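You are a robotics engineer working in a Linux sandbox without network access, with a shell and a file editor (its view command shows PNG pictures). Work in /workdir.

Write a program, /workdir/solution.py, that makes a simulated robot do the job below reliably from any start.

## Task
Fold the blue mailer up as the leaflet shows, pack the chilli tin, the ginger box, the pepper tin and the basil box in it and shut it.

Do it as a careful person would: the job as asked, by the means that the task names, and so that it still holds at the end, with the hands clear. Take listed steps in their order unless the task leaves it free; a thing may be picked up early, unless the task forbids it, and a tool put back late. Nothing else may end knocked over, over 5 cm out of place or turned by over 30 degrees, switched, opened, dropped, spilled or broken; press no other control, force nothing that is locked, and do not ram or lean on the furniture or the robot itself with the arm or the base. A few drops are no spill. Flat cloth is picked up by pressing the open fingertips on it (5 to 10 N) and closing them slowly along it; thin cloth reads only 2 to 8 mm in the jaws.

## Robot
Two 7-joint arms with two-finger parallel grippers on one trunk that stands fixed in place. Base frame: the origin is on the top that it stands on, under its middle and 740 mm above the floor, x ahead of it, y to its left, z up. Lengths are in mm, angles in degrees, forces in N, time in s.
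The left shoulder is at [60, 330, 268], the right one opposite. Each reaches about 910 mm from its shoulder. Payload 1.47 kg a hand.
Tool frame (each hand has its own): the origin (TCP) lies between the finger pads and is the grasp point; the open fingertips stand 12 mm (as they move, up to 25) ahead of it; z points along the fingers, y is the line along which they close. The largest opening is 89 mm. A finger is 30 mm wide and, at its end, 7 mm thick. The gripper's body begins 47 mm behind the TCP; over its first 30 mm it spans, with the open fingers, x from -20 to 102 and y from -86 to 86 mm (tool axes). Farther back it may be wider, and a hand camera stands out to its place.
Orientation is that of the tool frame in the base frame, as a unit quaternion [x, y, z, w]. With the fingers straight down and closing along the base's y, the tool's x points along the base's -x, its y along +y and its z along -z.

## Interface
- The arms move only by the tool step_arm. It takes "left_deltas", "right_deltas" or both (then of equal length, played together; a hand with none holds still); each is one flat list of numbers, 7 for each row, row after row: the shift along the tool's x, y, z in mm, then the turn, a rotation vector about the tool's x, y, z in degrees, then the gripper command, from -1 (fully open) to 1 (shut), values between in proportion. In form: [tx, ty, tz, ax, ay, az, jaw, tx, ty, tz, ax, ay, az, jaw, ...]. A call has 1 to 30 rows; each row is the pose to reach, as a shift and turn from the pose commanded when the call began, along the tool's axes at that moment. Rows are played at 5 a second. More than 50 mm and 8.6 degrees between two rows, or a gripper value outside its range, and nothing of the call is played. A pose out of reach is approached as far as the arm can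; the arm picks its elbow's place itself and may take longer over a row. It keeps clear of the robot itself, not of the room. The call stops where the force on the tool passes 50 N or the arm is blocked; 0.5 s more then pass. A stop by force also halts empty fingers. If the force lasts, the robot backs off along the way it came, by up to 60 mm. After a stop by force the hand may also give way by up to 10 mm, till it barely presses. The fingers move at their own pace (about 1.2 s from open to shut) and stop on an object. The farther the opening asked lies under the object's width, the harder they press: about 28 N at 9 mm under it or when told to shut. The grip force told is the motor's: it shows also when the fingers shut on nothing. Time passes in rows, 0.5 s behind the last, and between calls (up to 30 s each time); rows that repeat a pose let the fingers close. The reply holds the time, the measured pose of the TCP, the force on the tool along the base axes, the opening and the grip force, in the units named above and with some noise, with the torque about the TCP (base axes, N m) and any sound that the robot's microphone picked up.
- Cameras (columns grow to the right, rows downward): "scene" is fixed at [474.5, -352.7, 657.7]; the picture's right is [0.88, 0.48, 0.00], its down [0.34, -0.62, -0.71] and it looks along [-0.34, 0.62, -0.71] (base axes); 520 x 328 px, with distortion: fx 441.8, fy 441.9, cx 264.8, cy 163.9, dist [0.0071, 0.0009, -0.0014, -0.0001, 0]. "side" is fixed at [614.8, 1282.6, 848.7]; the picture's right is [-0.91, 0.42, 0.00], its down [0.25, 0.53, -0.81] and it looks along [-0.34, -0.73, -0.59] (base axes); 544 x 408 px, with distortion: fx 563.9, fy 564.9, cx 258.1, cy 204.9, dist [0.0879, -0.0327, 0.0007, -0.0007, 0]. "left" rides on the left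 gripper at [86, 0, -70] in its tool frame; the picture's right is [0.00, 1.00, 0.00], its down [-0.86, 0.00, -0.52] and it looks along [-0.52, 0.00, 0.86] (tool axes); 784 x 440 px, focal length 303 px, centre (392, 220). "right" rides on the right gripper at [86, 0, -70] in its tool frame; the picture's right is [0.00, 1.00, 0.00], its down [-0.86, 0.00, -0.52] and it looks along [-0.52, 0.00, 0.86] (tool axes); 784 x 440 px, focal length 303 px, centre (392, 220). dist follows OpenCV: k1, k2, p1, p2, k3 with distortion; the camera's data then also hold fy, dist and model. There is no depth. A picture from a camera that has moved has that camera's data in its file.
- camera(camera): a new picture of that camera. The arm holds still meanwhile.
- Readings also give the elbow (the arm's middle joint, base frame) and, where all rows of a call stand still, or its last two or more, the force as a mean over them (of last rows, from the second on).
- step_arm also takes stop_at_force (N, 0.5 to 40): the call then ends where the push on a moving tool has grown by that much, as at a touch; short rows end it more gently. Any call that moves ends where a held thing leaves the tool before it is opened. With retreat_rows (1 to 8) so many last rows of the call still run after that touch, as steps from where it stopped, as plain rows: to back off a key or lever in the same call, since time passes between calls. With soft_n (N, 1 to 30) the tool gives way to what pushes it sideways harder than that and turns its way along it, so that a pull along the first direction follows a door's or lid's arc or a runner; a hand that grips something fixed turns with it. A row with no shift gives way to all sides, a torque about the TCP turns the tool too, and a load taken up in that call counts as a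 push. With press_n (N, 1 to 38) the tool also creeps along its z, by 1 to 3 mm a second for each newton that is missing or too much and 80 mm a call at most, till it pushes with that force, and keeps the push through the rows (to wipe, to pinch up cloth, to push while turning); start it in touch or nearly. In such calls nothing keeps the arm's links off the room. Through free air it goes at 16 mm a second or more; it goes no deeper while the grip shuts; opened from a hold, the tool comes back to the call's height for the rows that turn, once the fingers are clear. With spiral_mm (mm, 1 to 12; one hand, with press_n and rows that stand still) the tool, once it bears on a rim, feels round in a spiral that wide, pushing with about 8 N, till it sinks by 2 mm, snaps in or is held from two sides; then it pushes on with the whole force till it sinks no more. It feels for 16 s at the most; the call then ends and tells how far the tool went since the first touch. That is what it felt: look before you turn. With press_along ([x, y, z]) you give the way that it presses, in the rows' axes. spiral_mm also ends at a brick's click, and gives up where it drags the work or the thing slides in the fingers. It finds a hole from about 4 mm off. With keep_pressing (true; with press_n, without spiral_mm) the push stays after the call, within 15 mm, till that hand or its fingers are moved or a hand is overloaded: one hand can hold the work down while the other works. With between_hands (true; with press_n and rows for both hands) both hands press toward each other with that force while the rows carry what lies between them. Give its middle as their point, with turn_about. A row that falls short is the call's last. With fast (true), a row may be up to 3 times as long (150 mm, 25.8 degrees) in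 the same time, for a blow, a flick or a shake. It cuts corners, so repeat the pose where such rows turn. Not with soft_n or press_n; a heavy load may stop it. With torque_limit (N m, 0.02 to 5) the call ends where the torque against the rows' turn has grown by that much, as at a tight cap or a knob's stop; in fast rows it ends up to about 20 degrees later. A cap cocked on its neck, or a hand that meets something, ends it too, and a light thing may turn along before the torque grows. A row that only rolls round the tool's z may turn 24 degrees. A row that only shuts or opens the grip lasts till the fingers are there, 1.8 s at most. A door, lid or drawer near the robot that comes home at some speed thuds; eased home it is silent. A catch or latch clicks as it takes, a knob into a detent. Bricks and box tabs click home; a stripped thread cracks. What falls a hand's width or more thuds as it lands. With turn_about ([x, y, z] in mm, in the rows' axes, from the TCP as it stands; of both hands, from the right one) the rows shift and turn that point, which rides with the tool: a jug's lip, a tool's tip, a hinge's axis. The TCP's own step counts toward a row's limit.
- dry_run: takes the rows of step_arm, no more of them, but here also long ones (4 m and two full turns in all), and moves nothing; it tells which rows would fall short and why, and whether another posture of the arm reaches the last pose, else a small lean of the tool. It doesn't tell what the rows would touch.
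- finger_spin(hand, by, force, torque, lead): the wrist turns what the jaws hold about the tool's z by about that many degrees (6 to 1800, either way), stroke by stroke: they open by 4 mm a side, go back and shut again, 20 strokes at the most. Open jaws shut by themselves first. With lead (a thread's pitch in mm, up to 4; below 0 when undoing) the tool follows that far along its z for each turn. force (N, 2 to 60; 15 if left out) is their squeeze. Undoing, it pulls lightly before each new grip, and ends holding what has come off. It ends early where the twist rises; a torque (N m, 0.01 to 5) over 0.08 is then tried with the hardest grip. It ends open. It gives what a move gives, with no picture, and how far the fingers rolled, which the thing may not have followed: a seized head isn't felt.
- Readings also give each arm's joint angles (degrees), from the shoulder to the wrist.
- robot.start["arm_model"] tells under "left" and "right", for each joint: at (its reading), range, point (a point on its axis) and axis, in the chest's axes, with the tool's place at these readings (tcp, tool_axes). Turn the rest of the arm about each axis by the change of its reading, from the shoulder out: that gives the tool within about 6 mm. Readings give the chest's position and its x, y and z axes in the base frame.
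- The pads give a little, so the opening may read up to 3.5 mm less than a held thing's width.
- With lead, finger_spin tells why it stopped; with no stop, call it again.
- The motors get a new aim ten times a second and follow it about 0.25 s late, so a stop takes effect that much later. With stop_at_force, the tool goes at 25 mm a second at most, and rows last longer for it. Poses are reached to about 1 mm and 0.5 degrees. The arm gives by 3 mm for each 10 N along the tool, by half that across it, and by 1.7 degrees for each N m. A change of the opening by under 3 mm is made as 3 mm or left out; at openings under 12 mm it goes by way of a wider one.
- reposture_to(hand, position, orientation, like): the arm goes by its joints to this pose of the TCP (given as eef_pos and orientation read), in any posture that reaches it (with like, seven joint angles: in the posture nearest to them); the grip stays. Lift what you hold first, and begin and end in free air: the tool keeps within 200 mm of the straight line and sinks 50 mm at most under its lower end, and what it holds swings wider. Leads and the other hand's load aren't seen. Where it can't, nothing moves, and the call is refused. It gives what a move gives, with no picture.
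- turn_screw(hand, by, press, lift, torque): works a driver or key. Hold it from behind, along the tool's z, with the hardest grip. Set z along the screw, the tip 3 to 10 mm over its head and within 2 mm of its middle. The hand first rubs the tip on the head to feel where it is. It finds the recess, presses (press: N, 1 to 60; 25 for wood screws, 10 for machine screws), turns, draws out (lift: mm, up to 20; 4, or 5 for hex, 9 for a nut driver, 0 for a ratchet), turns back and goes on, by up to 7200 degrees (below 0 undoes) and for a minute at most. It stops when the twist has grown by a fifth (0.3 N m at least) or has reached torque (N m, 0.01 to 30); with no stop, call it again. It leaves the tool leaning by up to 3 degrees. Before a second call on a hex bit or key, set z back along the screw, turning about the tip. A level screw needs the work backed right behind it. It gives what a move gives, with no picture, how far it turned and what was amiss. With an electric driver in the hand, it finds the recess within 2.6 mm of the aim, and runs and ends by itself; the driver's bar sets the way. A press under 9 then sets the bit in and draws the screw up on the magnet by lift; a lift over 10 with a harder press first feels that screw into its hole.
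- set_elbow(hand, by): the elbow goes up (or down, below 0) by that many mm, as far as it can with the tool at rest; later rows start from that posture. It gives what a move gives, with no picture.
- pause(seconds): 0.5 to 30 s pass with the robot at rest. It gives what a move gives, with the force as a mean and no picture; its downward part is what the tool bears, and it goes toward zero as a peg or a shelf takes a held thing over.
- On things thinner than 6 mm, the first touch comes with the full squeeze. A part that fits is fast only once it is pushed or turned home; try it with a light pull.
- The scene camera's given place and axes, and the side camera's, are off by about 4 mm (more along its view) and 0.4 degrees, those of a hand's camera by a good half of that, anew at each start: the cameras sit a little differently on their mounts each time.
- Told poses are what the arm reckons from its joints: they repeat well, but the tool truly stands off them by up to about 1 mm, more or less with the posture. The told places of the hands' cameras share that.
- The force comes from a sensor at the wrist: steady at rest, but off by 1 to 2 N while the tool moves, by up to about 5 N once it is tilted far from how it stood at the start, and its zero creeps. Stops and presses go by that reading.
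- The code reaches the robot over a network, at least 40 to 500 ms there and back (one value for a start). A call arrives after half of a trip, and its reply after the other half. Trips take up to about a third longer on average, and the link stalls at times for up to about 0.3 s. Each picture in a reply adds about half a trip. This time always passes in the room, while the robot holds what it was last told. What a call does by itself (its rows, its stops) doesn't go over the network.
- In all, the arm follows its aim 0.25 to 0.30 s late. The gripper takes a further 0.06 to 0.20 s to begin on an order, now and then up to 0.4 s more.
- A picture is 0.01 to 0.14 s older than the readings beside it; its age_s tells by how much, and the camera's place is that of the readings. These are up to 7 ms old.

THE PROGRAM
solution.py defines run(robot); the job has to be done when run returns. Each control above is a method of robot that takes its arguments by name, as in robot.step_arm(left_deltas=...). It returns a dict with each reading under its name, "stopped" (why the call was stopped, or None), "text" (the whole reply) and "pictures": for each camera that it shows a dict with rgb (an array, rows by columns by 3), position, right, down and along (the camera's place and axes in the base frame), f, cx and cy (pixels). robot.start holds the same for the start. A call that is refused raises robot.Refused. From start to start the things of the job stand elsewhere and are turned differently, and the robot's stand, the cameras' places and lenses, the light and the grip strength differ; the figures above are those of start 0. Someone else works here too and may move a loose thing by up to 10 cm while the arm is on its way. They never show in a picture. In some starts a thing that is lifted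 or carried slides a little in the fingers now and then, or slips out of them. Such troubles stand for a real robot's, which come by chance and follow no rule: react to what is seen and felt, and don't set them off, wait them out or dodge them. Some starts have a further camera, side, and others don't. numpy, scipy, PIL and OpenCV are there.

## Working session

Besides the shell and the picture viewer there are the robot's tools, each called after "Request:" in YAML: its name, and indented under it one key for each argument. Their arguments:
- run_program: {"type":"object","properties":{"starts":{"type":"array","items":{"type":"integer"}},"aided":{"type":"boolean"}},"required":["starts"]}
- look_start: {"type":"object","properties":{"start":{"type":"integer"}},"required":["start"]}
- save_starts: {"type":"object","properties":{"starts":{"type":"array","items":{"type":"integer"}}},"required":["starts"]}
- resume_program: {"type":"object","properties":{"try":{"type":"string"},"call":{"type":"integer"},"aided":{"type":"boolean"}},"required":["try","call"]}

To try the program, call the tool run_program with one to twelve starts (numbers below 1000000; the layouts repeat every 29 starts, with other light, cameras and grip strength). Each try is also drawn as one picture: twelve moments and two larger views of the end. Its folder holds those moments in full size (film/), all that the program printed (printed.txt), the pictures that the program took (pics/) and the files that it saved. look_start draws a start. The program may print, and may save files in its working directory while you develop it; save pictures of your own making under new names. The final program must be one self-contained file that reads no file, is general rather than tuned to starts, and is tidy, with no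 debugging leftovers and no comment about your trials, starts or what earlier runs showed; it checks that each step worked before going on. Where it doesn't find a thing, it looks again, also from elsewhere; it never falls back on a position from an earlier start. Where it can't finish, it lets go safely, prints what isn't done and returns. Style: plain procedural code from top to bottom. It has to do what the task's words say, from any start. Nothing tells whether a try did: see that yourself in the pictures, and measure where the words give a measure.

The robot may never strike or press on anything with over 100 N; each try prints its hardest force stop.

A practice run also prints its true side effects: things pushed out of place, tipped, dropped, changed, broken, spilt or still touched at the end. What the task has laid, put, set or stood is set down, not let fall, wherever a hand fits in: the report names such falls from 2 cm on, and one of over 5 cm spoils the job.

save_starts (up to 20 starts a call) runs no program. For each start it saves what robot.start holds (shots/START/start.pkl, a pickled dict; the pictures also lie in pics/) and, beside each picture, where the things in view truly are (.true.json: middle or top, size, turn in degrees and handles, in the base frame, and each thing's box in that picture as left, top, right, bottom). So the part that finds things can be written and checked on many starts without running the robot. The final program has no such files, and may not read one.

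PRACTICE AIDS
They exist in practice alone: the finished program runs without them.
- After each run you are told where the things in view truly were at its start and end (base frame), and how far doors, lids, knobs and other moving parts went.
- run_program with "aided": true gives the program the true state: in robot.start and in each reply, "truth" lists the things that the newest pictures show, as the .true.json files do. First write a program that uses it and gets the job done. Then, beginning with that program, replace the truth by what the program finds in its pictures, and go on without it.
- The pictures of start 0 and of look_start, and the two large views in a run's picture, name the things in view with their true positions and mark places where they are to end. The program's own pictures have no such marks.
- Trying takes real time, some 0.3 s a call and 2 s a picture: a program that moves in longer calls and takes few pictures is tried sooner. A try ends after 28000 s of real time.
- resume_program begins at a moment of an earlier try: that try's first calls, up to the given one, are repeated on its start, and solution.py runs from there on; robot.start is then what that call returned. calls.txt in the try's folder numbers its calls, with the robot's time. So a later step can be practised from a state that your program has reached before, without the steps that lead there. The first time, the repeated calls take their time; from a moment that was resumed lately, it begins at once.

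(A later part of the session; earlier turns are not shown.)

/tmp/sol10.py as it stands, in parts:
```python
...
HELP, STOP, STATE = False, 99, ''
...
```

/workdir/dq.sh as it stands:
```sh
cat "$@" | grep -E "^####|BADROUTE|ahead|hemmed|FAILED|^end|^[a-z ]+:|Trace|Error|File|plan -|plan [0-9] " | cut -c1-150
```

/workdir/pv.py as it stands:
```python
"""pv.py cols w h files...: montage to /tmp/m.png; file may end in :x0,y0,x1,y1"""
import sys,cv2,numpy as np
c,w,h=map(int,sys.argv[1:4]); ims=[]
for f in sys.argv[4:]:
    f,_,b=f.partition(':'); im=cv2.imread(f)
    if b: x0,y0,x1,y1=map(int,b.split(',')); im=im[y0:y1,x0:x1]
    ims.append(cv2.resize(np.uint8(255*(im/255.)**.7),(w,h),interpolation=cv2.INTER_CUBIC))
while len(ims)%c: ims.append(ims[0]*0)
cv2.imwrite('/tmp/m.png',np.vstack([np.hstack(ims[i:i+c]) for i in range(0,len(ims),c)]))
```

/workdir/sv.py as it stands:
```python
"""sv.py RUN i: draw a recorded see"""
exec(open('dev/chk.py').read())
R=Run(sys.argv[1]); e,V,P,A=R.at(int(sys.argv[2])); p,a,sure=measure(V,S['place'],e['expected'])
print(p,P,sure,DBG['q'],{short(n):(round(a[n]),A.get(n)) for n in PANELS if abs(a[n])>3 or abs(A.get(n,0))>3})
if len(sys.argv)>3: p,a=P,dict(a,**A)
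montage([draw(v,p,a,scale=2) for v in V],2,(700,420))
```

Request:
run_program:
  starts: [0,5,21,24,26]
  aided: true

```text
start 0: the program ran to its end; ended at 150 s after 91 calls; force stops 2, the hardest at 50 N; side effects: none; picture: runs/042_start0/film.png
truly, at the start (base frame, mm): blue mailer middle [214.0, 170.0, 2.0], turned 56.0 degrees; chilli tin middle [342.0, 600.0, 15.0], turned 97.0 degrees; blue mailer inside top [211.0, 172.0, 3.0], turned 56.0 degrees; ginger box middle [262.0, 590.0, 15.0], turned 97.0 degrees; pepper tin middle [183.0, 580.0, 15.0], turned 97.0 degrees; basil box middle [103.0, 570.0, 15.0], turned 97.0 degrees; green napkin middle [203.0, 836.0, 18.0], its own corners [[233.0, 820.0, 1.0], [243.0, 941.0, 10.0], [107.0, 831.0, 51.0], [133.0, 759.0, 1.0]], 30% lying open; blue checked towel middle [-76.0, 843.0, 16.0], its own corners [[58.0, 832.0, 1.0], [13.0, 906.0, 5.0], [-216.0, 831.0, 3.0], [-114.0, 706.0, 1.0]], 30% lying open; white parts tray middle [223.0, 585.0, 6.0], turned 97.0 degrees; blue mailer front wall middle [291.0, 119.0, 2.0], turned to 0.0 degrees (shut 90.0, open 0.0); blue mailer right front ear middle [361.0, 226.0, 2.0], turned to -0.0 degrees (shut 90.0, open 0.0); blue mailer left front ear middle [220.0, 13.0, 2.0], turned to -0.0 degrees (shut 90.0, open 0.0); blue mailer right outer wall middle [289.0, 283.0, 2.0], turned to 0.0 degrees (shut 90.0, open 0.0); blue mailer right wall top middle [308.0, 312.0, 2.0], turned to 0.0 degrees (shut 90.0, open 0.0); blue mailer left outer wall middle [139.0, 58.0, 2.0], turned to 0.0 degrees (shut 90.0, open 0.0); blue mailer right inner wall middle [327.0, 340.0, 2.0], turned to 0.0 degrees (shut 90.0, open 0.0)
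truly, at the end (base frame, mm): blue mailer middle [206.0, 185.0, 2.0], turned 59.0 degrees; chilli tin middle [342.0, 600.0, 15.0], turned 97.0 degrees; blue mailer inside top [202.0, 187.0, 3.0], turned 59.0 degrees; ginger box middle [262.0, 590.0, 15.0], turned 97.0 degrees; pepper tin middle [183.0, 580.0, 15.0], turned 97.0 degrees; basil box middle [103.0, 570.0, 15.0], turned 97.0 degrees; blue mailer front wall middle [286.0, 138.0, 5.0], turned to 7.1 degrees (shut 90.0, open 0.0); blue mailer back wall middle [126.0, 233.0, 2.0], turned to -0.0 degrees (shut 90.0, open 0.0); blue mailer left back ear middle [62.0, 122.0, 2.0], turned to 0.1 degrees (shut 90.0, open 0.0); blue mailer left outer wall middle [137.0, 69.0, 2.0], turned to 0.0 degrees (shut 90.0, open 0.0); blue mailer right front ear middle [349.0, 248.0, 5.0], turned to -0.0 degrees (shut 90.0, open 0.0); blue mailer left wall top middle [120.0, 39.0, 2.0], turned to -0.0 degrees (shut 90.0, open 0.0); blue mailer lid middle [47.0, 279.0, 2.0], turned to 0.0 degrees (shut 90.0, open 0.0); blue mailer left front ear middle [220.0, 29.0, 5.0], turned to 0.0 degrees (shut 90.0, open 0.0); blue mailer left lid wing middle [-12.0, 180.0, 2.0], turned to 0.0 degrees (shut 90.0, open 0.0); blue mailer left inner wall middle [102.0, 9.0, 2.0], turned to -0.0 degrees (shut 90.0, open 0.0)
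truly, parts that move: blue mailer front wall turns from 90 (shut) to 0 (open) degrees: 0 at the start, 0 to 7.1 on the way, 7.1 at the end; blue mailer right front ear turns from 90 (shut) to 0 (open) degrees: -0 at the start, -0 to -0 on the way, -0 at the end; blue mailer left front ear turns from 90 (shut) to 0 (open) degrees: -0 at the start, -0 to -0 on the way, 0 at the end; blue mailer right outer wall turns from 90 (shut) to 0 (open) degrees: 0 at the start, 0 to 0.3 on the way, 0 at the end; blue mailer right wall top turns from 90 (shut) to 0 (open) degrees: 0 at the start, 0 to 0 on the way, 0 at the end; blue mailer left outer wall turns from 90 (shut) to 0 (open) degrees: 0 at the start, 0 to 0.1 on the way, 0 at the end; blue mailer right inner wall turns from 90 (shut) to 0 (open) degrees: 0 at the start, 0 to 0 on the way, 0 at the end; blue mailer left inner wall turns from 90 (shut) to 0 (open) degrees: 0 at the start, 0 to 0 on the way, -0 at the end

start 5: the program ran to its end; ended at 294 s after 198 calls; force stops 1, the hardest at 61 N; side effects: none; picture: runs/042_start5/film.png
truly, at the start (base frame, mm): blue mailer middle [229.0, 147.0, 2.0], turned 108.0 degrees; chilli tin middle [225.0, 520.0, 15.0], turned 89.0 degrees; blue mailer inside top [225.0, 146.0, 3.0], turned 108.0 degrees; ginger box middle [145.0, 522.0, 15.0], turned 89.0 degrees; pepper tin middle [65.0, 524.0, 15.0], turned 89.0 degrees; basil box middle [-15.0, 526.0, 15.0], turned 89.0 degrees; green napkin middle [153.0, 786.0, 18.0], its own corners [[183.0, 770.0, 1.0], [193.0, 891.0, 10.0], [57.0, 781.0, 51.0], [83.0, 709.0, 1.0]], 30% lying open; blue mailer left front ear middle [355.0, 53.0, 2.0], turned to -0.0 degrees (shut 90.0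, open 0.0); blue mailer left wall top middle [281.0, -15.0, 2.0], turned to 0.0 degrees (shut 90.0, open 0.0); blue mailer left outer wall middle [270.0, 18.0, 2.0], turned to 0.0 degrees (shut 90.0, open 0.0); blue mailer left inner wall middle [291.0, -48.0, 2.0], turned to 0.0 degrees (shut 90.0, open 0.0); blue mailer front wall middle [318.0, 175.0, 2.0], turned to 0.0 degrees (shut 90.0, open 0.0); blue checked towel middle [-126.0, 793.0, 16.0], its own corners [[8.0, 782.0, 1.0], [-37.0, 856.0, 5.0], [-266.0, 781.0, 3.0], [-164.0, 656.0, 1.0]], 30% lying open; white parts tray middle [105.0, 523.0, 6.0], turned 89.0 degrees; blue mailer left back ear middle [181.0, -2.0, 2.0], turned to 0.0 degrees (shut 90.0, open 0.0); blue mailer back wall middle [141.0, 119.0, 2.0], turned to -0.0 degrees (shut 90.0, open 0.0)
truly, at the end (base frame, mm): blue mailer middle [265.0, -15.0, 9.0], turned -119.0 degrees; chilli tin middle [225.0, 520.0, 15.0], turned 89.0 degrees; blue mailer inside top [269.0, -17.0, 10.0], turned -119.0 degrees; ginger box middle [145.0, 522.0, 15.0], turned 89.0 degrees; pepper tin middle [65.0, 524.0, 15.0], turned 89.0 degrees; basil box middle [-15.0, 526.0, 15.0], turned 89.0 degrees; blue mailer right lid wing middle [355.0, -198.0, 64.0], turned to 1.2 degrees (shut 90.0, open 0.0); blue mailer lid middle [411.0, -97.0, 63.0], turned to 0.3 degrees (shut 90.0, open 0.0); blue mailer tuck flap middle [477.0, -135.0, 107.0], turned to -0.1 degrees (shut 90.0, open 0.0); blue mailer left inner wall middle [365.0, 157.0, 26.0], turned to 24.6 degrees (shut 90.0, open 0.0); blue mailer left front ear middle [265.0, 132.0, 44.0], turned to 1.4 degrees (shut 90.0, open 0.0); blue mailer left wall top middle [349.0, 133.0, 8.0], turned to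 11.3 degrees (shut 90.0, open 0.0); blue mailer left outer wall middle [332.0, 103.0, 8.0], turned to -1.5 degrees (shut 90.0, open 0.0); blue mailer back wall middle [342.0, -58.0, 18.0], turned to 36.2 degrees (shut 90.0, open 0.0); blue mailer right back ear middle [278.0, -168.0, 17.0], turned to 1.0 degrees (shut 90.0, open 0.0); blue mailer left lid wing middle [469.0, 3.0, 64.0], turned to 0.7 degrees (shut 90.0, open 0.0)
truly, parts that move: blue mailer left front ear turns from 90 (shut) to 0 (open) degrees: -0 at the start, -0 to 3.4 on the way, 1.4 at the end; blue mailer left wall top turns from 90 (shut) to 0 (open) degrees: 0 at the start, 0 to 21.7 on the way, 11.3 at the end; blue mailer left outer wall turns from 90 (shut) to 0 (open) degrees: 0 at the start, -4.5 to 2.2 on the way, -1.5 at the end; blue mailer left inner wall turns from 90 (shut) to 0 (open) degrees: 0 at the start, 0 to 70.8 on the way, 24.6 at the end; blue mailer front wall turns from 90 (shut) to 0 (open) degrees: 0 at the start, 0 to 111.9 on the way, 60.5 at the end; blue mailer left back ear turns from 90 (shut) to 0 (open) degrees: 0 at the start, -1.9 to 1.3 on the way, 1.3 at the end; blue mailer back wall turns from 90 (shut) to 0 (open) degrees: -0 at the start, -0.1 to 61.2 on the way, 36.2 at the end; blue mailer left lid wing turns from 90 (shut) to 0 (open) degrees: 0 at the start, 0 to 0.7 on the way, 0.7 at the end

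start 21: the program ran to its end; ended at 651 s after 422 calls; force stops 1, the hardest at 57 N; side effects: none; picture: runs/042_start21/film.png
truly, at the start (base frame, mm): blue mailer middle [168.0, 130.0, 2.0], turned 110.0 degrees; chilli tin middle [40.0, 517.0, 15.0], turned -100.0 degrees; blue mailer inside top [164.0, 129.0, 3.0], turned 110.0 degrees; ginger box middle [119.0, 503.0, 15.0], turned -100.0 degrees; pepper tin middle [197.0, 489.0, 15.0], turned -100.0 degrees; basil box middle [276.0, 475.0, 15.0], turned -100.0 degrees; blue mailer left front ear middle [297.0, 41.0, 2.0], turned to -0.0 degrees (shut 90.0, open 0.0); green napkin middle [153.0, 786.0, 18.0], its own corners [[183.0, 770.0, 1.0], [193.0, 891.0, 10.0], [57.0, 781.0, 51.0], [83.0, 709.0, 1.0]], 30% lying open; blue mailer front wall middle [255.0, 161.0, 2.0], turned to 0.0 degrees (shut 90.0, open 0.0); blue mailer left wall top middle [225.0, -30.0, 2.0], turned to 0.0 degrees (shut 90.0, open 0.0); blue mailer left outer wall middle [213.0, 3.0, 2.0], turned to 0.0 degrees (shut 90.0, open 0.0); blue mailer left inner wall middle [237.0, -62.0, 2.0], turned to 0.0 degrees (shut 90.0, open 0.0); blue checked towel middle [-126.0, 793.0, 16.0], its own corners [[8.0, 782.0, 1.0], [-37.0, 856.0, 5.0], [-266.0, 781.0, 3.0], [-164.0, 656.0, 1.0]], 30% lying open; white parts tray middle [158.0, 496.0, 6.0], turned -100.0 degrees; blue mailer right front ear middle [211.0, 281.0, 2.0], turned to -0.0 degrees (shut 90.0, open 0.0); blue mailer left back ear middle [124.0, -21.0, 2.0], turned to 0.0 degrees (shut 90.0, open 0.0)
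truly, at the end (base frame, mm): blue mailer middle [260.0, 119.0, 2.0], turned 64.0 degrees; chilli tin middle [40.0, 517.0, 15.0], turned -100.0 degrees; blue mailer inside top [257.0, 120.0, 3.0], turned 64.0 degrees; ginger box middle [119.0, 503.0, 15.0], turned -100.0 degrees; pepper tin middle [197.0, 489.0, 15.0], turned -100.0 degrees; basil box middle [276.0, 475.0, 15.0], turned -100.0 degrees; blue mailer right lid wing middle [222.0, 266.0, 119.0], turned to 0.1 degrees (shut 90.0, open 0.0); blue mailer left front ear middle [271.0, 0.0, 42.0], turned to 85.8 degrees (shut 90.0, open 0.0); blue mailer left inner wall middle [201.0, -1.0, 65.0], turned to 63.8 degrees (shut 90.0, open 0.0); blue mailer right back ear middle [266.0, 232.0, 39.0], turned to 80.9 degrees (shut 90.0, open 0.0); blue mailer right front ear middle [361.0, 182.0, 42.0], turned to 86.1 degrees (shut 90.0, open 0.0); blue mailer lid middle [171.0, 163.0, 119.0], turned to -0.9 degrees (shut 90.0, open 0.0); blue mailer tuck flap middle [147.0, 175.0, 202.0], turned to 1.1 degrees (shut 90.0, open 0.0); blue mailer left wall top middle [191.0, -21.0, 41.0], turned to 40.1 degrees (shut 90.0, open 0.0); blue mailer front wall middle [335.0, 82.0, 24.0], turned to 46.3 degrees (shut 90.0, open 0.0); blue mailer left back ear middle [174.0, 46.0, 39.0], turned to 83.4 degrees (shut 90.0, open 0.0)
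truly, parts that move: blue mailer left front ear turns from 90 (shut) to 0 (open) degrees: -0 at the start, -0 to 150.3 on the way, 85.8 at the end; blue mailer front wall turns from 90 (shut) to 0 (open) degrees: 0 at the start, 0 to 108.4 on the way, 46.3 at the end; blue mailer left wall top turns from 90 (shut) to 0 (open) degrees: 0 at the start, -0.3 to 71 on the way, 40.1 at the end; blue mailer left outer wall turns from 90 (shut) to 0 (open) degrees: 0 at the start, -0.4 to 90 on the way, 34.8 at the end; blue mailer left inner wall turns from 90 (shut) to 0 (open) degrees: 0 at the start, 0 to 111.6 on the way, 63.8 at the end; blue mailer right front ear turns from 90 (shut) to 0 (open) degrees: -0 at the start, -0 to 151.7 on the way, 86.1 at the end; blue mailer left back ear turns from 90 (shut) to 0 (open) degrees: 0 at the start, -3.9 to 146.4 on the way, 83.4 at the end; blue mailer right outer wall turns from 90 (shut) to 0 (open) degrees: 0 at the start, -0.1 to 0.8 on the way, 0.1 at the end

start 24: the program ran to its end; ended at 562 s after 356 calls; force stops 0; side effects: none; picture: runs/042_start24/film.png
truly, at the start (base frame, mm): blue mailer middle [230.0, -156.0, 2.0], turned 80.0 degrees; chilli tin middle [353.0, 206.0, 15.0], turned 91.0 degrees; blue mailer inside top [226.0, -155.0, 3.0], turned 80.0 degrees; ginger box middle [273.0, 205.0, 15.0], turned 91.0 degrees; pepper tin middle [193.0, 204.0, 15.0], turned 91.0 degrees; basil box middle [113.0, 202.0, 15.0], turned 91.0 degrees; blue mailer right front ear middle [344.0, -47.0, 2.0], turned to -0.0 degrees (shut 90.0, open 0.0); blue mailer front wall middle [322.0, -173.0, 2.0], turned to 0.0 degrees (shut 90.0, open 0.0); blue mailer right outer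 wall middle [255.0, -23.0, 2.0], turned to 0.0 degrees (shut 90.0, open 0.0); blue mailer right wall top middle [261.0, 11.0, 2.0], turned to 0.0 degrees (shut 90.0, open 0.0); blue mailer right inner wall middle [267.0, 45.0, 2.0], turned to 0.0 degrees (shut 90.0, open 0.0); blue mailer right back ear middle [163.0, -14.0, 2.0], turned to 0.0 degrees (shut 90.0, open 0.0); white parts tray middle [233.0, 204.0, 6.0], turned 91.0 degrees; blue mailer left front ear middle [297.0, -298.0, 2.0], turned to -0.0 degrees (shut 90.0, open 0.0); blue mailer back wall middle [139.0, -139.0, 2.0], turned to -0.0 degrees (shut 90.0, open 0.0); blue mailer left outer wall middle [206.0, -289.0, 2.0], turned to 0.0 degrees (shut 90.0, open 0.0)
truly, at the end (base frame, mm): blue mailer middle [325.0, -34.0, 2.0], turned -44.0 degrees; chilli tin middle [353.0, 206.0, 15.0], turned 91.0 degrees; blue mailer inside top [328.0, -31.0, 3.0], turned -44.0 degrees; ginger box middle [273.0, 205.0, 15.0], turned 91.0 degrees; pepper tin middle [193.0, 204.0, 15.0], turned 91.0 degrees; basil box middle [113.0, 202.0, 15.0], turned 91.0 degrees; blue mailer right front ear middle [361.0, -144.0, 42.0], turned to 86.4 degrees (shut 90.0, open 0.0); blue mailer left front ear middle [214.0, -4.0, 42.0], turned to 87.9 degrees (shut 90.0, open 0.0); blue mailer right lid wing middle [479.0, -39.0, 118.0], turned to -1.4 degrees (shut 90.0, open 0.0); blue mailer right back ear middle [432.0, -73.0, 39.0], turned to 81.4 degrees (shut 90.0, open 0.0); blue mailer left inner wall middle [234.0, 52.0, 69.0], turned to 66.3 degrees (shut 90.0, open 0.0); blue mailer front wall middle [271.0, -91.0, 28.0], turned to 57.1 degrees (shut 90.0, open 0.0); blue mailer right outer wall middle [423.0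, -127.0, 2.0], turned to 0.2 degrees (shut 90.0, open 0.0); blue mailer left wall top middle [216.0, 69.0, 48.0], turned to 35.5 degrees (shut 90.0, open 0.0); blue mailer right wall top middle [448.0, -151.0, 2.0], turned to -0.2 degrees (shut 90.0, open 0.0); blue mailer lid middle [395.0, 40.0, 118.0], turned to -0.9 degrees (shut 90.0, open 0.0)
truly, parts that move: blue mailer right front ear turns from 90 (shut) to 0 (open) degrees: -0 at the start, -0 to 149.8 on the way, 86.4 at the end; blue mailer front wall turns from 90 (shut) to 0 (open) degrees: 0 at the start, 0 to 109.3 on the way, 57.1 at the end; blue mailer right outer wall turns from 90 (shut) to 0 (open) degrees: 0 at the start, 0 to 0.5 on the way, 0.2 at the end; blue mailer right wall top turns from 90 (shut) to 0 (open) degrees: 0 at the start, -0.3 to 0 on the way, -0.2 at the end; blue mailer right inner wall turns from 90 (shut) to 0 (open) degrees: 0 at the start, 0 to 0.3 on the way, 0.2 at the end; blue mailer right back ear turns from 90 (shut) to 0 (open) degrees: 0 at the start, -4 to 143.8 on the way, 81.4 at the end; blue mailer left front ear turns from 90 (shut) to 0 (open) degrees: -0 at the start, -0 to 153.7 on the way, 87.9 at the end; blue mailer back wall turns from 90 (shut) to 0 (open) degrees: -0 at the start, -0 to 91.3 on the way, 71.4 at the end

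start 26: the program ran to its end; ended at 268 s after 173 calls; force stops 0; side effects: none; picture: runs/042_start26/film.png
truly, at the start (base frame, mm): blue mailer middle [256.0, 196.0, 2.0], turned 84.0 degrees; chilli tin middle [348.0, 570.0, 15.0], turned 79.0 degrees; blue mailer inside top [252.0, 197.0, 3.0], turned 84.0 degrees; ginger box middle [269.0, 586.0, 15.0], turned 79.0 degrees; pepper tin middle [191.0, 602.0, 15.0], turned 79.0 degrees; basil box middle [113.0, 618.0, 15.0], turned 79.0 degrees; blue mailer left front ear middle [335.0, 60.0, 2.0], turned to -0.0 degrees (shut 90.0, open 0.0); blue mailer right inner wall middle [277.0, 399.0, 2.0], turned to 0.0 degrees (shut 90.0, open 0.0); blue mailer right front ear middle [360.0, 314.0, 2.0], turned to -0.0 degrees (shut 90.0, open 0.0); blue mailer right wall top middle [274.0, 365.0, 2.0], turned to 0.0 degrees (shut 90.0, open 0.0); blue mailer right outer wall middle [270.0, 331.0, 2.0], turned to 0.0 degrees (shut 90.0, open 0.0); blue mailer front wall middle [349.0, 187.0, 2.0], turned to 0.0 degrees (shut 90.0, open 0.0); blue mailer left wall top middle [239.0, 27.0, 2.0], turned to 0.0 degrees (shut 90.0, open 0.0); blue mailer left outer wall middle [243.0, 62.0, 2.0], turned to 0.0 degrees (shut 90.0, open 0.0); blue mailer left inner wall middle [236.0, -7.0, 2.0], turned to 0.0 degrees (shut 90.0, open 0.0); white parts tray middle [230.0, 594.0, 6.0], turned 79.0 degrees
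truly, at the end (base frame, mm): blue mailer middle [294.0, 152.0, 2.0], turned -14.0 degrees; chilli tin middle [348.0, 570.0, 15.0], turned 79.0 degrees; blue mailer inside top [295.0, 156.0, 3.0], turned -14.0 degrees; ginger box middle [269.0, 586.0, 15.0], turned 79.0 degrees; pepper tin middle [191.0, 602.0, 15.0], turned 79.0 degrees; basil box middle [113.0, 618.0, 15.0], turned 79.0 degrees; blue mailer front wall middle [275.0, 74.0, 27.0], turned to 54.4 degrees (shut 90.0, open 0.0); blue mailer right front ear middle [399.0, 44.0, 26.0], turned to -0.0 degrees (shut 90.0, open 0.0); blue mailer left front ear middle [151.0, 106.0, 26.0], turned to 0.0 degrees (shut 90.0, open 0.0); blue mailer right outer wall middle [425.0, 119.0, 2.0], turned to 0.1 degrees (shut 90.0, open 0.0); blue mailer lid middle [320.0, 253.0, 117.0], turned to 0.4 degrees (shut 90.0, open 0.0); blue mailer back wall middle [312.0, 222.0, 31.0], turned to 69.5 degrees (shut 90.0, open 0.0); blue mailer right lid wing middle [432.0, 225.0, 118.0], turned to 0.3 degrees (shut 90.0, open 0.0); blue mailer right wall top middle [459.0, 110.0, 2.0], turned to -0.0 degrees (shut 90.0, open 0.0); blue mailer right back ear middle [436.0, 191.0, 30.0], turned to -0.9 degrees (shut 90.0, open 0.0); blue mailer tuck flap middle [327.0, 281.0, 200.0], turned to 1.4 degrees (shut 90.0, open 0.0)
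truly, parts that move: blue mailer left front ear turns from 90 (shut) to 0 (open) degrees: -0 at the start, -0 to -0 on the way, 0 at the end; blue mailer right inner wall turns from 90 (shut) to 0 (open) degrees: 0 at the start, 0 to 0 on the way, 0 at the end; blue mailer right front ear turns from 90 (shut) to 0 (open) degrees: -0 at the start, -0 to -0 on the way, -0 at the end; blue mailer right wall top turns from 90 (shut) to 0 (open) degrees: 0 at the start, 0 to 0 on the way, -0 at the end; blue mailer right outer wall turns from 90 (shut) to 0 (open) degrees: 0 at the start, 0 to 0.4 on the way, 0.1 at the end; blue mailer front wall turns from 90 (shut) to 0 (open) degrees: 0 at the start, 0 to 108.3 on the way, 54.4 at the end; blue mailer left wall top turns from 90 (shut) to 0 (open) degrees: 0 at the start, -0.3 to 0 on the way, -0.3 at the end; blue mailer left outer wall turns from 90 (shut) to 0 (open) degrees: 0 at the start, 0 to 0.2 on the way, 0 at the end
```

```bash
cd /workdir; sh dq.sh /tmp/d3.txt; cat runs/042_start0/log.txt | cut -c1-230; grep -v "survey" runs/042_start0/moves.txt | head -22 | cut -c1-200
```

```text
######## 15
   plan 6 right (array([ 72. , -61.5,  55. ]), 0) [1]
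   ahead right -10
   BADROUTE /tmp/bad_15_108 -14
   BADROUTE /tmp/bad_15_134 -13
   ahead right -29
end 363 62 703
######## 27
   ahead right -14
end 327 55 616
######## 28
   BADROUTE /tmp/bad_28_42 -29
   plan 9 left (array([-214.,    0.,   28.]), 180) [4]
   plan 9 right (array([ 72. , -61.5,  55. ]), 0) [0 2]
   BADROUTE /tmp/bad_28_393 -15
end 427 68 826
######## 11
   BADROUTE /tmp/bad_11_20 -14
   BADROUTE /tmp/bad_11_41 -29
   plan 1 left (array([-70., 103.,  28.]), 90) [6]
   plan 8 right (array([ 72. , -61.5,  55. ]), 0) [0 0]
end 415 75 816
== 0 t=0 cpu=1 survey 
## 34 see0 t=40 [212.3 170.7  56.4] [-1.7  0.7  0.4]    
   {'chi': [341, 600], 'gin': [262, 591], 'pep': [182, 581], 'bas': [103, 570]}
== 34 t=40 cpu=34 raise_front 
   plan 26 left (array([-49.,  42.,  31.]), 135) [3]
## 40 see1 t=77 [212.7 170.8  56.4] [-1.3  0.8  0.4] s0.6 597/636    
## 54 see2 t=100 [206.2 180.9  58. ] [-0.8 -0.1  0. ] s0.6 425/450 73/80    front=4/4
raise front: the front wall has stayed flat
== 57 t=105 cpu=35 raise_front 1
## 61 see3 t=105 [208.8 177.4  58.4] [-0.2  0.4  0.4] s0.6 666/674    front=4/4 back=1/0 lid=-1/-0 flap=-0 rfe=1/-0 rbe=1 rw=0 ro=-1 rt=0 ri=1 lfe=1/0 lbe=-0/0 lw=-0/0 lo=1/0 lt=-1/-0 li=-1/-0
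   plan 23 left (array([-49.,  42.,  31.]), 135) [3]
## 66 see4 t=116 [208.8 177.5  58.4] [-0.2  0.5  0.4] s0.5 575/612    
  #69 t=121 r press_down tip [-42.6  38.8   6.6] F [-0.9 -0.8  1.4] oF [ 0.   0.  -0.3] op 0.0 stopped in row 4 (right hand): the force on the tool passed its limit at 50 N (the readings are from after the stop) 
raise front: stopped in row 4 (right hand): the force on the tool passed its limit at 50 N (the readings are from after the stop); the commanded pose is now the measured one
== 70 t=122 cpu=44 raise_front 2
## 74 see5 t=122 [209.  179.   58.4] [-1.   0.   0.4] s0.6 658/668    front=4/4 back=1/0 lid=-1/-0 flap=-1 rfe=1/-0 rbe=1 rw=-0 ro=-0 rt=-1 ri=2 lfe=1/0 lbe=0/0 lw=0/0 lo=1/0 lt=-1/-0 li=-1/-0
   plan 22 left (array([-51.5,  48. ,  31. ]), 0) [3]
   route right 20 [147.3 160.  170. ] [131.5  71.4 170. ] [126.4  71.6  80. ] [141.1 160.4  80. ]
## 82 see6 t=136 [209.1 179.   58.4] [-0.9  0.   0.4] s0.6 517/548    
  #88 t=146 l lift_edge tip [  25.9 -134.4    1.4] F [ 0.2 -0.1 -0.3] oF [-0.7 -1.   0.4] op 0.0 stopped in row 4 (right hand): the force on the tool passed its limit at 50 N (the readings are from after the stop) 
raise front: stopped in row 4 (right hand): the force on the tool passed its limit at 50 N (the readings are from after the stop); the commanded pose is now the measured one
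FAILED raise front
end 91 149.8 50
  #5 t=3 l look_round>set_jaw tip [ 68.7 729.8 240. ] F [0. 0. 0.] oF [0.  0.1 0. ] op 0.0   [-86 -14  -1 125   0  68  91]
  #6 t=4 l look_round>rise tip [ 68.7 729.  309.7] F [-0.1  0.5 -0.2] oF [0. 0. 0.] op 0.0   [-86 -15  -2 115   0  80  91]
  #7 t=6 r look_round>set_jaw tip [461.9  26.6 265.7] F [0.  0.1 0. ] oF [ 0.   0.1 -0.2] op 0.0   [  33   11    9   92   -1   76 -137]
  #8 t=7 r look_round>rise tip [461.6  26.3 309.3] F [ 0.2  0.  -0.4] oF [ 0.1  0.2 -0.4] op 0.0   [  33   12    9   84   -2   83 -137]
  #9 t=10 r look_round>swing tip [ 293.7 -195.2  310.3] F [-0.1  0.1  0. ] oF [ 0.   0.2 -0.4] op 0.0   [  30  -41    0  134    0   86 -134]
  #10 t=13 l look_round>swing tip [293.5 194.9 309.3] F [ 0.   0.1 -0.3] oF [-0.1  0.2  0. ] op 0.0   [ 27 -41   1 134   0  86 133]
  #13 t=17 l look_round>swing tip [293.4 194.7 310.1] F [-0.2  0.1 -0.2] oF [-0.2  0.   0. ] op 0.0   [ 30 -40   0 134   0  86  45]
  #16 t=21 l look_round>swing tip [293.2 194.9 309.8] F [ 0.1  0.3 -0.2] oF [ 0.  -0.1 -0.1] op 0.0   [ 30 -40   0 134   0  86 -44]
  #19 t=25 l look_round>swing tip [293.7 194.8 309.5] F [ 0.4  0.2 -0.1] oF [-0.1  0.1  0. ] op 0.0   [  31  -40   -1  134    0   86 -134]
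  #24 t=31 r look_round>swing tip [ 293.4 -194.8  310. ] F [ 0.  -0.3  0.1] oF [ 0.3  0.3 -0.1] op 0.0   [ 29 -40   0 134   0  86 -45]
  #27 t=35 r look_round>swing tip [ 293.7 -195.6  309.7] F [ 0.2 -0.4  0.1] oF [ 0.4  0.3 -0.3] op 0.0   [ 30 -40   0 134   0  86  44]
  #30 t=39 r look_round>swing tip [ 293.6 -195.4  310.2] F [ 0.  -0.5 -0.3] oF [ 0.3  0.2 -0.2] op 0.0   [ 27 -40   1 134   1  86 133]
  #35 t=76 r press_down>reach>travel>go>swing tip [-44.6  38.1  56. ] F [-0.2 -0.6  0.1] oF [ 0.5 -0.3 -0.1] op 0.0   [ 87  14  -3 126 -23  36 -89]
  #36 t=77 r press_down>reach>travel>go tip [-44.4  36.8  32.3] F [ 0.  -0.2  0.2] oF [ 0.4 -0.2  0. ] op 0.0   [ 87  17  -4 127 -24  33 -87]
  #41 t=79 r press_down>reach>travel>go tip [-44.9  37.4  32.5] F [ 0.  -0.2  0. ] oF [ 0.5 -0.2 -0.1] op 0.0   [ 87  17  -4 127 -24  33 -87]
  #42 t=80 r press_down tip [-44.4  37.    9.3] F [-0.3 -0.3  0.1] oF [ 0.5 -0.2 -0.1] op 0.0   [ 89  21  -6 127 -24  29 -86]
  #43 t=82 r press_down tip [-42.1  38.5   6. ] F [-9.4 -6.  28.5] oF [ 0.5 -0.2 -0.1] op 0.0   [ 88  21  -6 126 -24  29 -86]
  #44 t=86 l lift_edge>touch_table>reach>travel>go>swing tip [  25.7 -144.6   54.8] F [ 0.2 -0.2  0. ] oF [-9.1 -5.9 28.1] op 0.0   [ 34  -5   2 150   0  34   2]
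  #45 t=87 l lift_edge>touch_table>reach>travel>go tip [  25.3 -144.7   21.3] F [0.6 0.  0. ] oF [-9.  -5.8 28.1] op 0.0   [ 34   1   2 151   0  27   3]
  #46 t=89 l lift_edge>touch_table tip [  25.2 -145.2   -1.3] F [-0.1 -0.1  0.2] oF [-7.2 -5.4 27.7] op 0.0 stopped in row 9 (left hand): force  [ 34   5   2 151   0  23   3]
  #47 t=95 l lift_edge tip [ 25.  -67.1  37.3] F [ 0.2  0.1 -0.5] oF [-5.2  4.1 26.4] op 0.0   [ 35 -16   3 166   1  30   3]
  #49 t=98 l lift_edge tip [ 25.5 -99.9  37. ] F [ 0.4  0.4 -0.4] oF [-5.3  4.2 26.2] op 0.0   [ 34 -10   3 159   1  30   3]
```

```bash
cd /workdir && cat > mv.sh <<'E'
# mv.sh RUN from to
awk -v a=$2 -v b=$3 '{n=substr($1,2)+0; if(n>=a&&n<=b) print}' runs/$1/moves.txt | sed -E 's/ \[[ 0-9-]*\]$//; s/reach>travel>go/GO/; s/ +/ /g; s/\[ /[/g; s/stopped in row/STOP/; s/\(the readings.*//' | cut -c1-190
E
cat > lg.sh <<'E'
# lg.sh RUN: short log
grep -v "^   way\|pushes\|{'chi\|route [a-z]* -\?[0-9] \|route [a-z]* [0-9]* " runs/$1/log.txt | awk '!/^##/ || /=|UNSURE|BAD|tilt|pic/' | sed -E 's/ +/ /g; s/\[ /[/g; s/stopped in row/STOP/; s/\(the readings.*//; s/ [a-z]+=-?[0-3](\/-?[0-3])?\b//g' | cut -c1-${2:-170}
E
sh mv.sh 042_start0 49 90 | grep -v GO; sh lg.sh 042_start5; sh lg.sh 042_start26
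```

```text
 #49 t=98 l lift_edge tip [25.5 -99.9 37. ] F [0.4 0.4 -0.4] oF [-5.3 4.2 26.2] op 0.0 
 #50 t=100 l lift_edge tip [24.6 -147.1 1.1] F [0.3 0.3 -0.3] oF [-5.2 4. 26.3] op 0.0 
 #55 t=103 l rise tip [15. -158.6 145.6] F [-0.2 0.1 -0.5] oF [-6.8 2.5 29.1] op 0.0 
 #56 t=104 r let_go tip [-48.7 28.4 10.6] F [-0.3 -0.7 -0.2] oF [-0.1 0. -0.3] op 0.0 
 #57 t=105 r rise tip [-48.3 26.9 146.8] F [-0.5 -0.3 0.6] oF [-0.1 0.1 -0.3] op 0.0 
 #68 t=119 r press_down tip [-45. 36.8 9.7] F [-0.6 -0.4 0.3] oF [0. 0. -0.3] op 0.0 
 #69 t=121 r press_down tip [-42.6 38.8 6.6] F [-0.9 -0.8 1.4] oF [0. 0. -0.3] op 0.0 STOP 4 (right hand): the force on the tool passed its limit at 50 N 
 #70 t=122 r rise tip [-43.1 38.5 145.9] F [-0.3 -1. 0.2] oF [0. 0. -0.3] op 0.0 
 #84 t=139 r press_down tip [-45.2 47.9 10. ] F [-0.9 -0.7 0.1] oF [-0. -0.1 -0.5] op 0.0 
 #85 t=141 r press_down tip [-44. 48.6 6. ] F [-10.4 -5.8 28.1] oF [-0.2 -0. -0.3] op 0.0 
 #87 t=145 l lift_edge>touch_table tip [24.7 -145. -1.4] F [-0. -0.1 -0.1] oF [-9.6 -5.4 27.8] op 0.0 STOP 9 (left hand): force 
 #88 t=146 l lift_edge tip [25.9 -134.4 1.4] F [0.2 -0.1 -0.3] oF [-0.7 -1. 0.4] op 0.0 STOP 4 (right hand): the force on the tool passed its limit at 50 N 
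 #89 t=148 l rise tip [26.3 -134.5 146. ] F [0.1 -0.4 0.3] oF [-0.5 -1.4 0.7] op 0.0 
 #90 t=149 r let_go tip [-43.4 50.6 28.4] F [-0.6 -0.5 -0.3] oF [0.2 0.1 -0.3] op 0.0 
== 0 survey 
## 33 see0 t=36 [230.2 146.9 107.7] [1.2 -0.1 -0.3] 
== 33 t=36 cpu=65 raise_front 
 plan 15 left (array([-51.5, 48. , 31. ]), 180) [3]
## 38 see1 t=69 [230.3 146.8 107.7] [1.3 -0.2 -0.3] s0.7 519/552 
## 52 see2 t=92 [227. 148.7 109.5] [0. -0.3 0.5] s0.7 347/372 77/78
raise front: the front wall has stayed flat
== 55 t=96 cpu=66 raise_front 1
## 59 see3 t=96 [227.3 148.5 109.3] [0.3 -0.5 0.3] s0.8 573/594
 plan 15 left (array([-51.5, 48. , 31. ]), 180) [3]
## 64 see4 t=104 [227.5 148.4 109.3] [0.5 -0.6 0.3] s0.6 524/556 
## 77 see5 t=123 [225.4 149.9 110.5] [0.4 -0.1 0.5] s0.6 345/368 75/77
raise front: the front wall has stayed flat
== 80 t=127 cpu=73 raise_front 2
## 84 see6 t=127 [225.6 149.9 110.4] [0.6 -0.1 0.4] s0.8 572/593
 plan 13 left (array([-51.5, 48. , 31. ]), 180) [3]
## 89 see7 t=135 [225.8 149.7 110.4] [0.8 -0.3 0.4] s0.6 526/556 
## 102 see8 t=154 [224.6 151.1 111.2] [0.6 -0.9 0.2] s0.8 294/327 55/62 front=23/23
## 111 see9 t=165 [224.7 150.9 111.3] [-0.3 -1.1 0.3] s0.6 479/535 85/91 front=61/61
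== 111 t=165 cpu=80 crease_back 
## 119 see10 t=186 [225.2 151.5 111.1] [0.2 -0.5 0.1] s0.6 462/512 
## 128 see11 t=198 [223. 151.5 111.4] [1. 0.5 0.4] s0.8 467/515 
## 133 see12 t=206 [265. 54.7 250.8] [1. -0.3 -0.2] s0.9 572/638 
 plan 21 left (array([71.8, 105.8, 31. ]), 15) [3]
## 143 see13 t=217 [276. 49.1 250.1] [1. 0.1 0.1] s0.6 685/712 
## 152 see14 t=230 [284.8 44.2 249.9] [0.8 0.2 -0.1] s0.6 573/633 
## 165 see15 t=248 [277.8 47.5 250. ] [1.8 -0.5 -0. ] s0.6 598/688 0/1 back=26/25
== 165 t=248 cpu=96 raise_back 
## 170 see16 t=252 [256.4 48.3 250. ] [1.4 -0.7 -0. ] s0.6 607/717 
 plan 24 right (array([-214., 0., 28.]), 180) [4]
## 178 see17 t=259 [283.5 35.2 253.5] [-32.5 -9.8 1.5] s1.6 69/683 UNSURE BAD tilt 52 
raise back: the mailer has moved
== 179 t=260 cpu=99 raise_back 1
## 183 see18 t=260 [320.3 101.6 256.6] [-1.7 59.6 -9.4] s6.5 78/789 UNSURE BAD tilt 93 front=64 back=45 lid=10 ro=12/1 rt=6/0 ri=6/0 lo=5/-2 lt=5/8 li=9/10
 #184 t=275 l prepare>carry>pinch_front>reach>travel>go>swing tip [-82.9 -7.4 110.9] F [-1. -2.4 2.3] oF [12.2 -4.7 -2.9] op 4.5 stopped (left hand): the force on the too
raise back: the left arm fell short
== 186 t=279 cpu=111 raise_back 2
## 190 see19 t=279 [331.6 9.2 267.7] [70.6 0.2 20.7] s3.1 136/696 UNSURE BAD tilt 7 front=54/60 back=45/38 lid=6/0 rfe=-6/-64 lfe=9/1 lw=8 lo=13/1 lt=11 li=12
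 plan 14 right (array([-214., 0., 28.]), 180) [2]
## 196 see20 t=292 [266.4 -14.9 240.4] [1.4 0.1 -0.6] s0.7 415/671 tilt 6 
raise back: the mailer has moved
FAILED raise back
end 198 294.3 119
== 0 survey 
## 33 see0 t=35 [256. 196.2 84.2] [0. 0.2 0.2] 
== 33 t=35 cpu=36 raise_front 
 plan 16 left (array([-51.5, 48. , 31. ]), 0) [1]
## 39 see1 t=70 [256.2 196. 84.2] [0.2 0. 0.2] s0.7 453/490 
## 53 see2 t=92 [254. 199.2 83.9] [0. -0.8 -0.1] s1.1 310/343 38/45 front=20/20
## 62 see3 t=103 [254.6 197.8 83.9] [-0.4 -0.2 -0.1] s0.7 478/504 73/77 front=59/59
== 62 t=103 cpu=37 crease_back 
## 69 see4 t=120 [254.6 198.6 83.9] [-0.4 0.6 -0.1] s0.7 377/482 
## 78 see5 t=128 [249. 202.3 84.2] [-3. 0.3 0.2] s0.7 318/439 
## 83 see6 t=134 [272.8 78.1 344. ] [0.8 0.1 -0. ] s0.9 567/672 
 plan 23 right (array([30. , 99.5, 31. ]), 90) [6]
## 97 see7 t=152 [271.4 74.6 343.6] [1.4 0.6 -0.4] s0.7 544/641 0/0 back=30/29
== 97 t=152 cpu=48 raise_back 
 plan 22 left (array([-214., 0., 28.]), 180) [4]
## 105 see8 t=161 [273.4 88.2 345.3] [0.4 0.2 0.3] s0.5 547/601 
## 116 see9 t=179 [272.8 88.4 345.1] [-0.2 -0.6 0.1] s0.6 470/526 28/36 back=76/76
== 117 t=181 cpu=49 fold_ears 1
## 124 see10 t=191 [272.9 88. 345.1] [-0.1 -1. 0.1] s0.8 282/300 
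## 133 see11 t=200 [279.4 97.6 345.3] [-0.6 -2.4 -0.7] s1.0 183/227 
 hemmed right
fold ears: the right arm is hemmed in
== 137 t=210 cpu=59 fold_ears 1 1
## 141 see12 t=210 [279.6 106. 345.2] [-0.4 -0. 0.2] s1.0 374/415 front=54/54 back=72
 hemmed right
## 150 see13 t=234 [280.6 105.5 345.1] [0.6 -0.5 0.1] s1.0 367/405 
fold ears: the fingers have no hold on the front
== 157 t=245 cpu=74 fold_ears 2 1
## 161 see14 t=245 [288. 127.5 345.3] [1. -0.5 0.3] s1.1 431/481 front=54/54 back=69/71 lid=4/0
## 166 see15 t=257 [287.8 127.1 345.3] [0.8 -0.9 0.3] s1.0 377/418 
fold ears: the fingers have no hold on the front
FAILED fold ears
end 173 268.3 84
```

```bash
cd /workdir && sh mv.sh 042_start5 120 175 | grep -v GO; echo; sh mv.sh 042_start26 125 157 | grep -v GO; ls runs/042_start5/pics | tail -18 | head -8
```

```text
 #121 t=190 r prepare>carry>pinch_front tip [-72.3 -85. 29.9] F [0.3 -0. 0.1] oF [0.4 -0.5 0. ] op 64.5 
 #122 t=197 r prepare>carry>pinch_front tip [-70.3 -59.9 33.4] F [0.2 2.8 8. ] oF [0.3 -0.3 0. ] op 2.8 
 #123 t=198 r prepare>carry>pinch_front>squeeze tip [-70.3 -59.9 33.4] F [0.4 2.8 8. ] oF [0.3 -0.4 0.1] op 2.8 
 #124 t=198 r prepare>carry>pinch_front tip [-70.2 -59.9 33.4] F [-0.3 3.4 10.2] oF [0.2 -0.5 0. ] op 2.8 
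 #129 t=206 r prepare>carry tip [-10.4 -2.5 32.9] F [-0.1 -0.4 9.1] oF [0.2 -0.5 0. ] op 3.2 
 #134 t=208 r pinch_front>let_go tip [-69.3 -90.7 28.3] F [0.1 -0.2 0. ] oF [-0.5 0.2 -0.2] op 72.5 
 #135 t=209 r pinch_front>let_go>rise tip [-69.5 -91. 106.4] F [-0.6 0.4 0.5] oF [-0.5 0.2 0. ] op 72.5 
 #136 t=212 r pinch_front>reach>travel>make_way>watch>go>swing tip [119.5 140.3 201.2] F [-0.5 -0.3 -0.1] oF [-0.4 0.2 -0.2] op 72.5 
 #137 t=212 r pinch_front>reach>travel>make_way>watch>go tip [119. 140.2 201.1] F [-0.2 -0.2 0.1] oF [-0.4 0.3 -0.1] op 72.5 
 #145 t=221 l pinch_front tip [-40.4 -85.5 29.8] F [-0.4 0.1 0. ] oF [-0.2 0. 0. ] op 64.8 
 #146 t=228 l pinch_front tip [-38.7 -58. 32.9] F [-0.1 1.8 6.1] oF [-0.2 -0.2 0.2] op 6.0 
 #147 t=229 l pinch_front>squeeze tip [-38.7 -58. 32.9] F [-0.1 1.9 5.9] oF [-0.2 -0.2 -0.1] op 6.0 
 #148 t=230 l pinch_front tip [-39. -57.2 33. ] F [-1.7 1.5 9.1] oF [-0.3 -0.1 0.1] op 5.5 
 #154 t=233 r press_down tip [65.5 104.3 10. ] F [0.3 0. 0.3] oF [-1.3 1.8 8.6] op 0.0 
 #155 t=234 r press_down tip [65.4 104.1 5.6] F [5.8 -5.1 19.4] oF [-1.3 1.9 8.3] op 0.0 
 #156 t=238 l tip [-42.5 12.1 145. ] F [-2.3 -2.3 -0.9] oF [3.1 -3.2 18. ] op 6.0 
 #158 t=242 l tip [-40.5 -37.8 111.6] F [1.8 4.4 -4.2] oF [2.9 -3.4 17.4] op 4.0 
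 #159 t=243 r let_go tip [65.9 103.9 20.4] F [0.2 0.2 0.3] oF [-0.3 0.5 -0.3] op 0.0 
 #160 t=245 r watch>go tip [113.6 130.3 194.9] F [0.1 -0.2 0.2] oF [-0.3 0.5 -0.3] op 0.0 
 #161 t=248 l tip [-41. -70.6 29.4] F [-0.6 1.2 4.1] oF [-0.1 -0.1 0.1] op 2.8 
 #166 t=252 l prepare>carry tip [-33.8 -82.7 29.4] F [-0.1 -0. 3.1] oF [0.1 -0.2 0.2] op 2.8 
 #171 t=255 l let_go tip [-41. -90.5 28.8] F [-0.4 0.4 -0.1] oF [-0. -0.2 0. ] op 72.5 
 #172 t=256 l let_go>rise tip [-40.7 -90.8 106.1] F [-0.5 0.5 -0.2] oF [-0.1 -0.1 0.1] op 72.5 

 #126 t=195 l prepare>carry>pinch_front tip [40.1 -88.9 30.4] F [0. 0.3 -0.2] oF [-0.1 0.2 -0.3] op 71.2 
 #127 t=198 l prepare>carry>pinch_front tip [43. -60.2 35.9] F [-2.3 5. 15.2] oF [-0.4 0.2 -0.2] op 8.8 
 #128 t=199 l prepare>carry>pinch_front>squeeze tip [43. -60.2 35.9] F [-2.5 4.7 15.2] oF [-0.3 0.2 -0.1] op 8.8 
 #129 t=200 l prepare>carry>pinch_front tip [43. -60.2 35.9] F [-2.9 4.9 17.1] oF [-0.1 0.1 -0.2] op 8.8 
 #134 t=207 l let_go tip [35.8 -100.3 28.6] F [-0.2 0. 0.3] oF [-0.2 0.3 -0.4] op 72.0 
 #135 t=208 l let_go>rise tip [35.9 -100.6 105.8] F [0. -0.1 0. ] oF [-0.2 0.1 -0.4] op 72.0 
 #136 t=209 l rise tip [36.5 -112.3 151.5] F [0.2 0.3 -0.1] oF [-0.3 0.2 -0.3] op 72.0 
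 #137 t=210 r rise tip [-217.6 -22.7 145.6] F [0. 0. -0.4] oF [-0.1 0.4 0.1] op 0.0 
 #142 t=227 l prepare>carry>pinch_front>reach>travel>make_way>watch>go tip [200. 183.9 201.1] F [-0. 0.1 0.1] oF [0.1 -0.1 -0.3] op 72.0 
 #143 t=231 r prepare>carry>pinch_front>reach>travel>make_way>watch>go>swing tip [194.3 -239.8 195.2] F [-0.1 0.2 -0.3] oF [-0.2 0.1 0. ] op 0.0 
 #144 t=232 r prepare>carry>pinch_front>reach>travel>make_way>watch>go tip [194.2 -239.6 195. ] F [0.1 0.2 -0.2] oF [-0.1 0.4 0. ] op 0.0 
 #152 t=238 l prepare>carry>pinch_front tip [39.8 -88.8 30.8] F [-0.2 -0.1 0.2] oF [-0.1 0.2 -0.3] op 72.0 
 #153 t=241 l prepare>carry>pinch_front tip [40.4 -60.4 32.7] F [-2.7 3.5 9.6] oF [-0.2 0.4 -0.1] op 14.0 
 #154 t=242 l prepare>carry>pinch_front>squeeze tip [40.4 -60.4 32.7] F [-2.7 3.6 9.5] oF [-0.1 0.3 -0.2] op 14.0 
 #155 t=244 l let_go tip [39.8 -89.8 30. ] F [0.1 0. 0.1] oF [-0.3 0.3 -0.2] op 71.6 
 #156 t=244 l let_go>rise tip [40.2 -89.5 105.6] F [0. -0.1 0.3] oF [-0.3 0.3 -0.2] op 71.6 
 #157 t=245 l rise tip [40.1 -101.3 151.8] F [0.4 0. -0.1] oF [-0.1 0.4 -0.5] op 71.6 
204_side.json
204_side.png
209_scene.json
209_scene.png
210_right.json
210_right.png
211_left.json
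211_left.png
```

```bash
cd /workdir && export OMP_NUM_THREADS=1; python sv.py 042_start5 17 >/dev/null; cp /tmp/m.png /tmp/m1.png; python sv.py 042_start5 16 >/dev/null; cp /tmp/m.png /tmp/m2.png; python pv.py 2 800 450 /tmp/m2.png /tmp/m1.png
```

```text
(no output)
```

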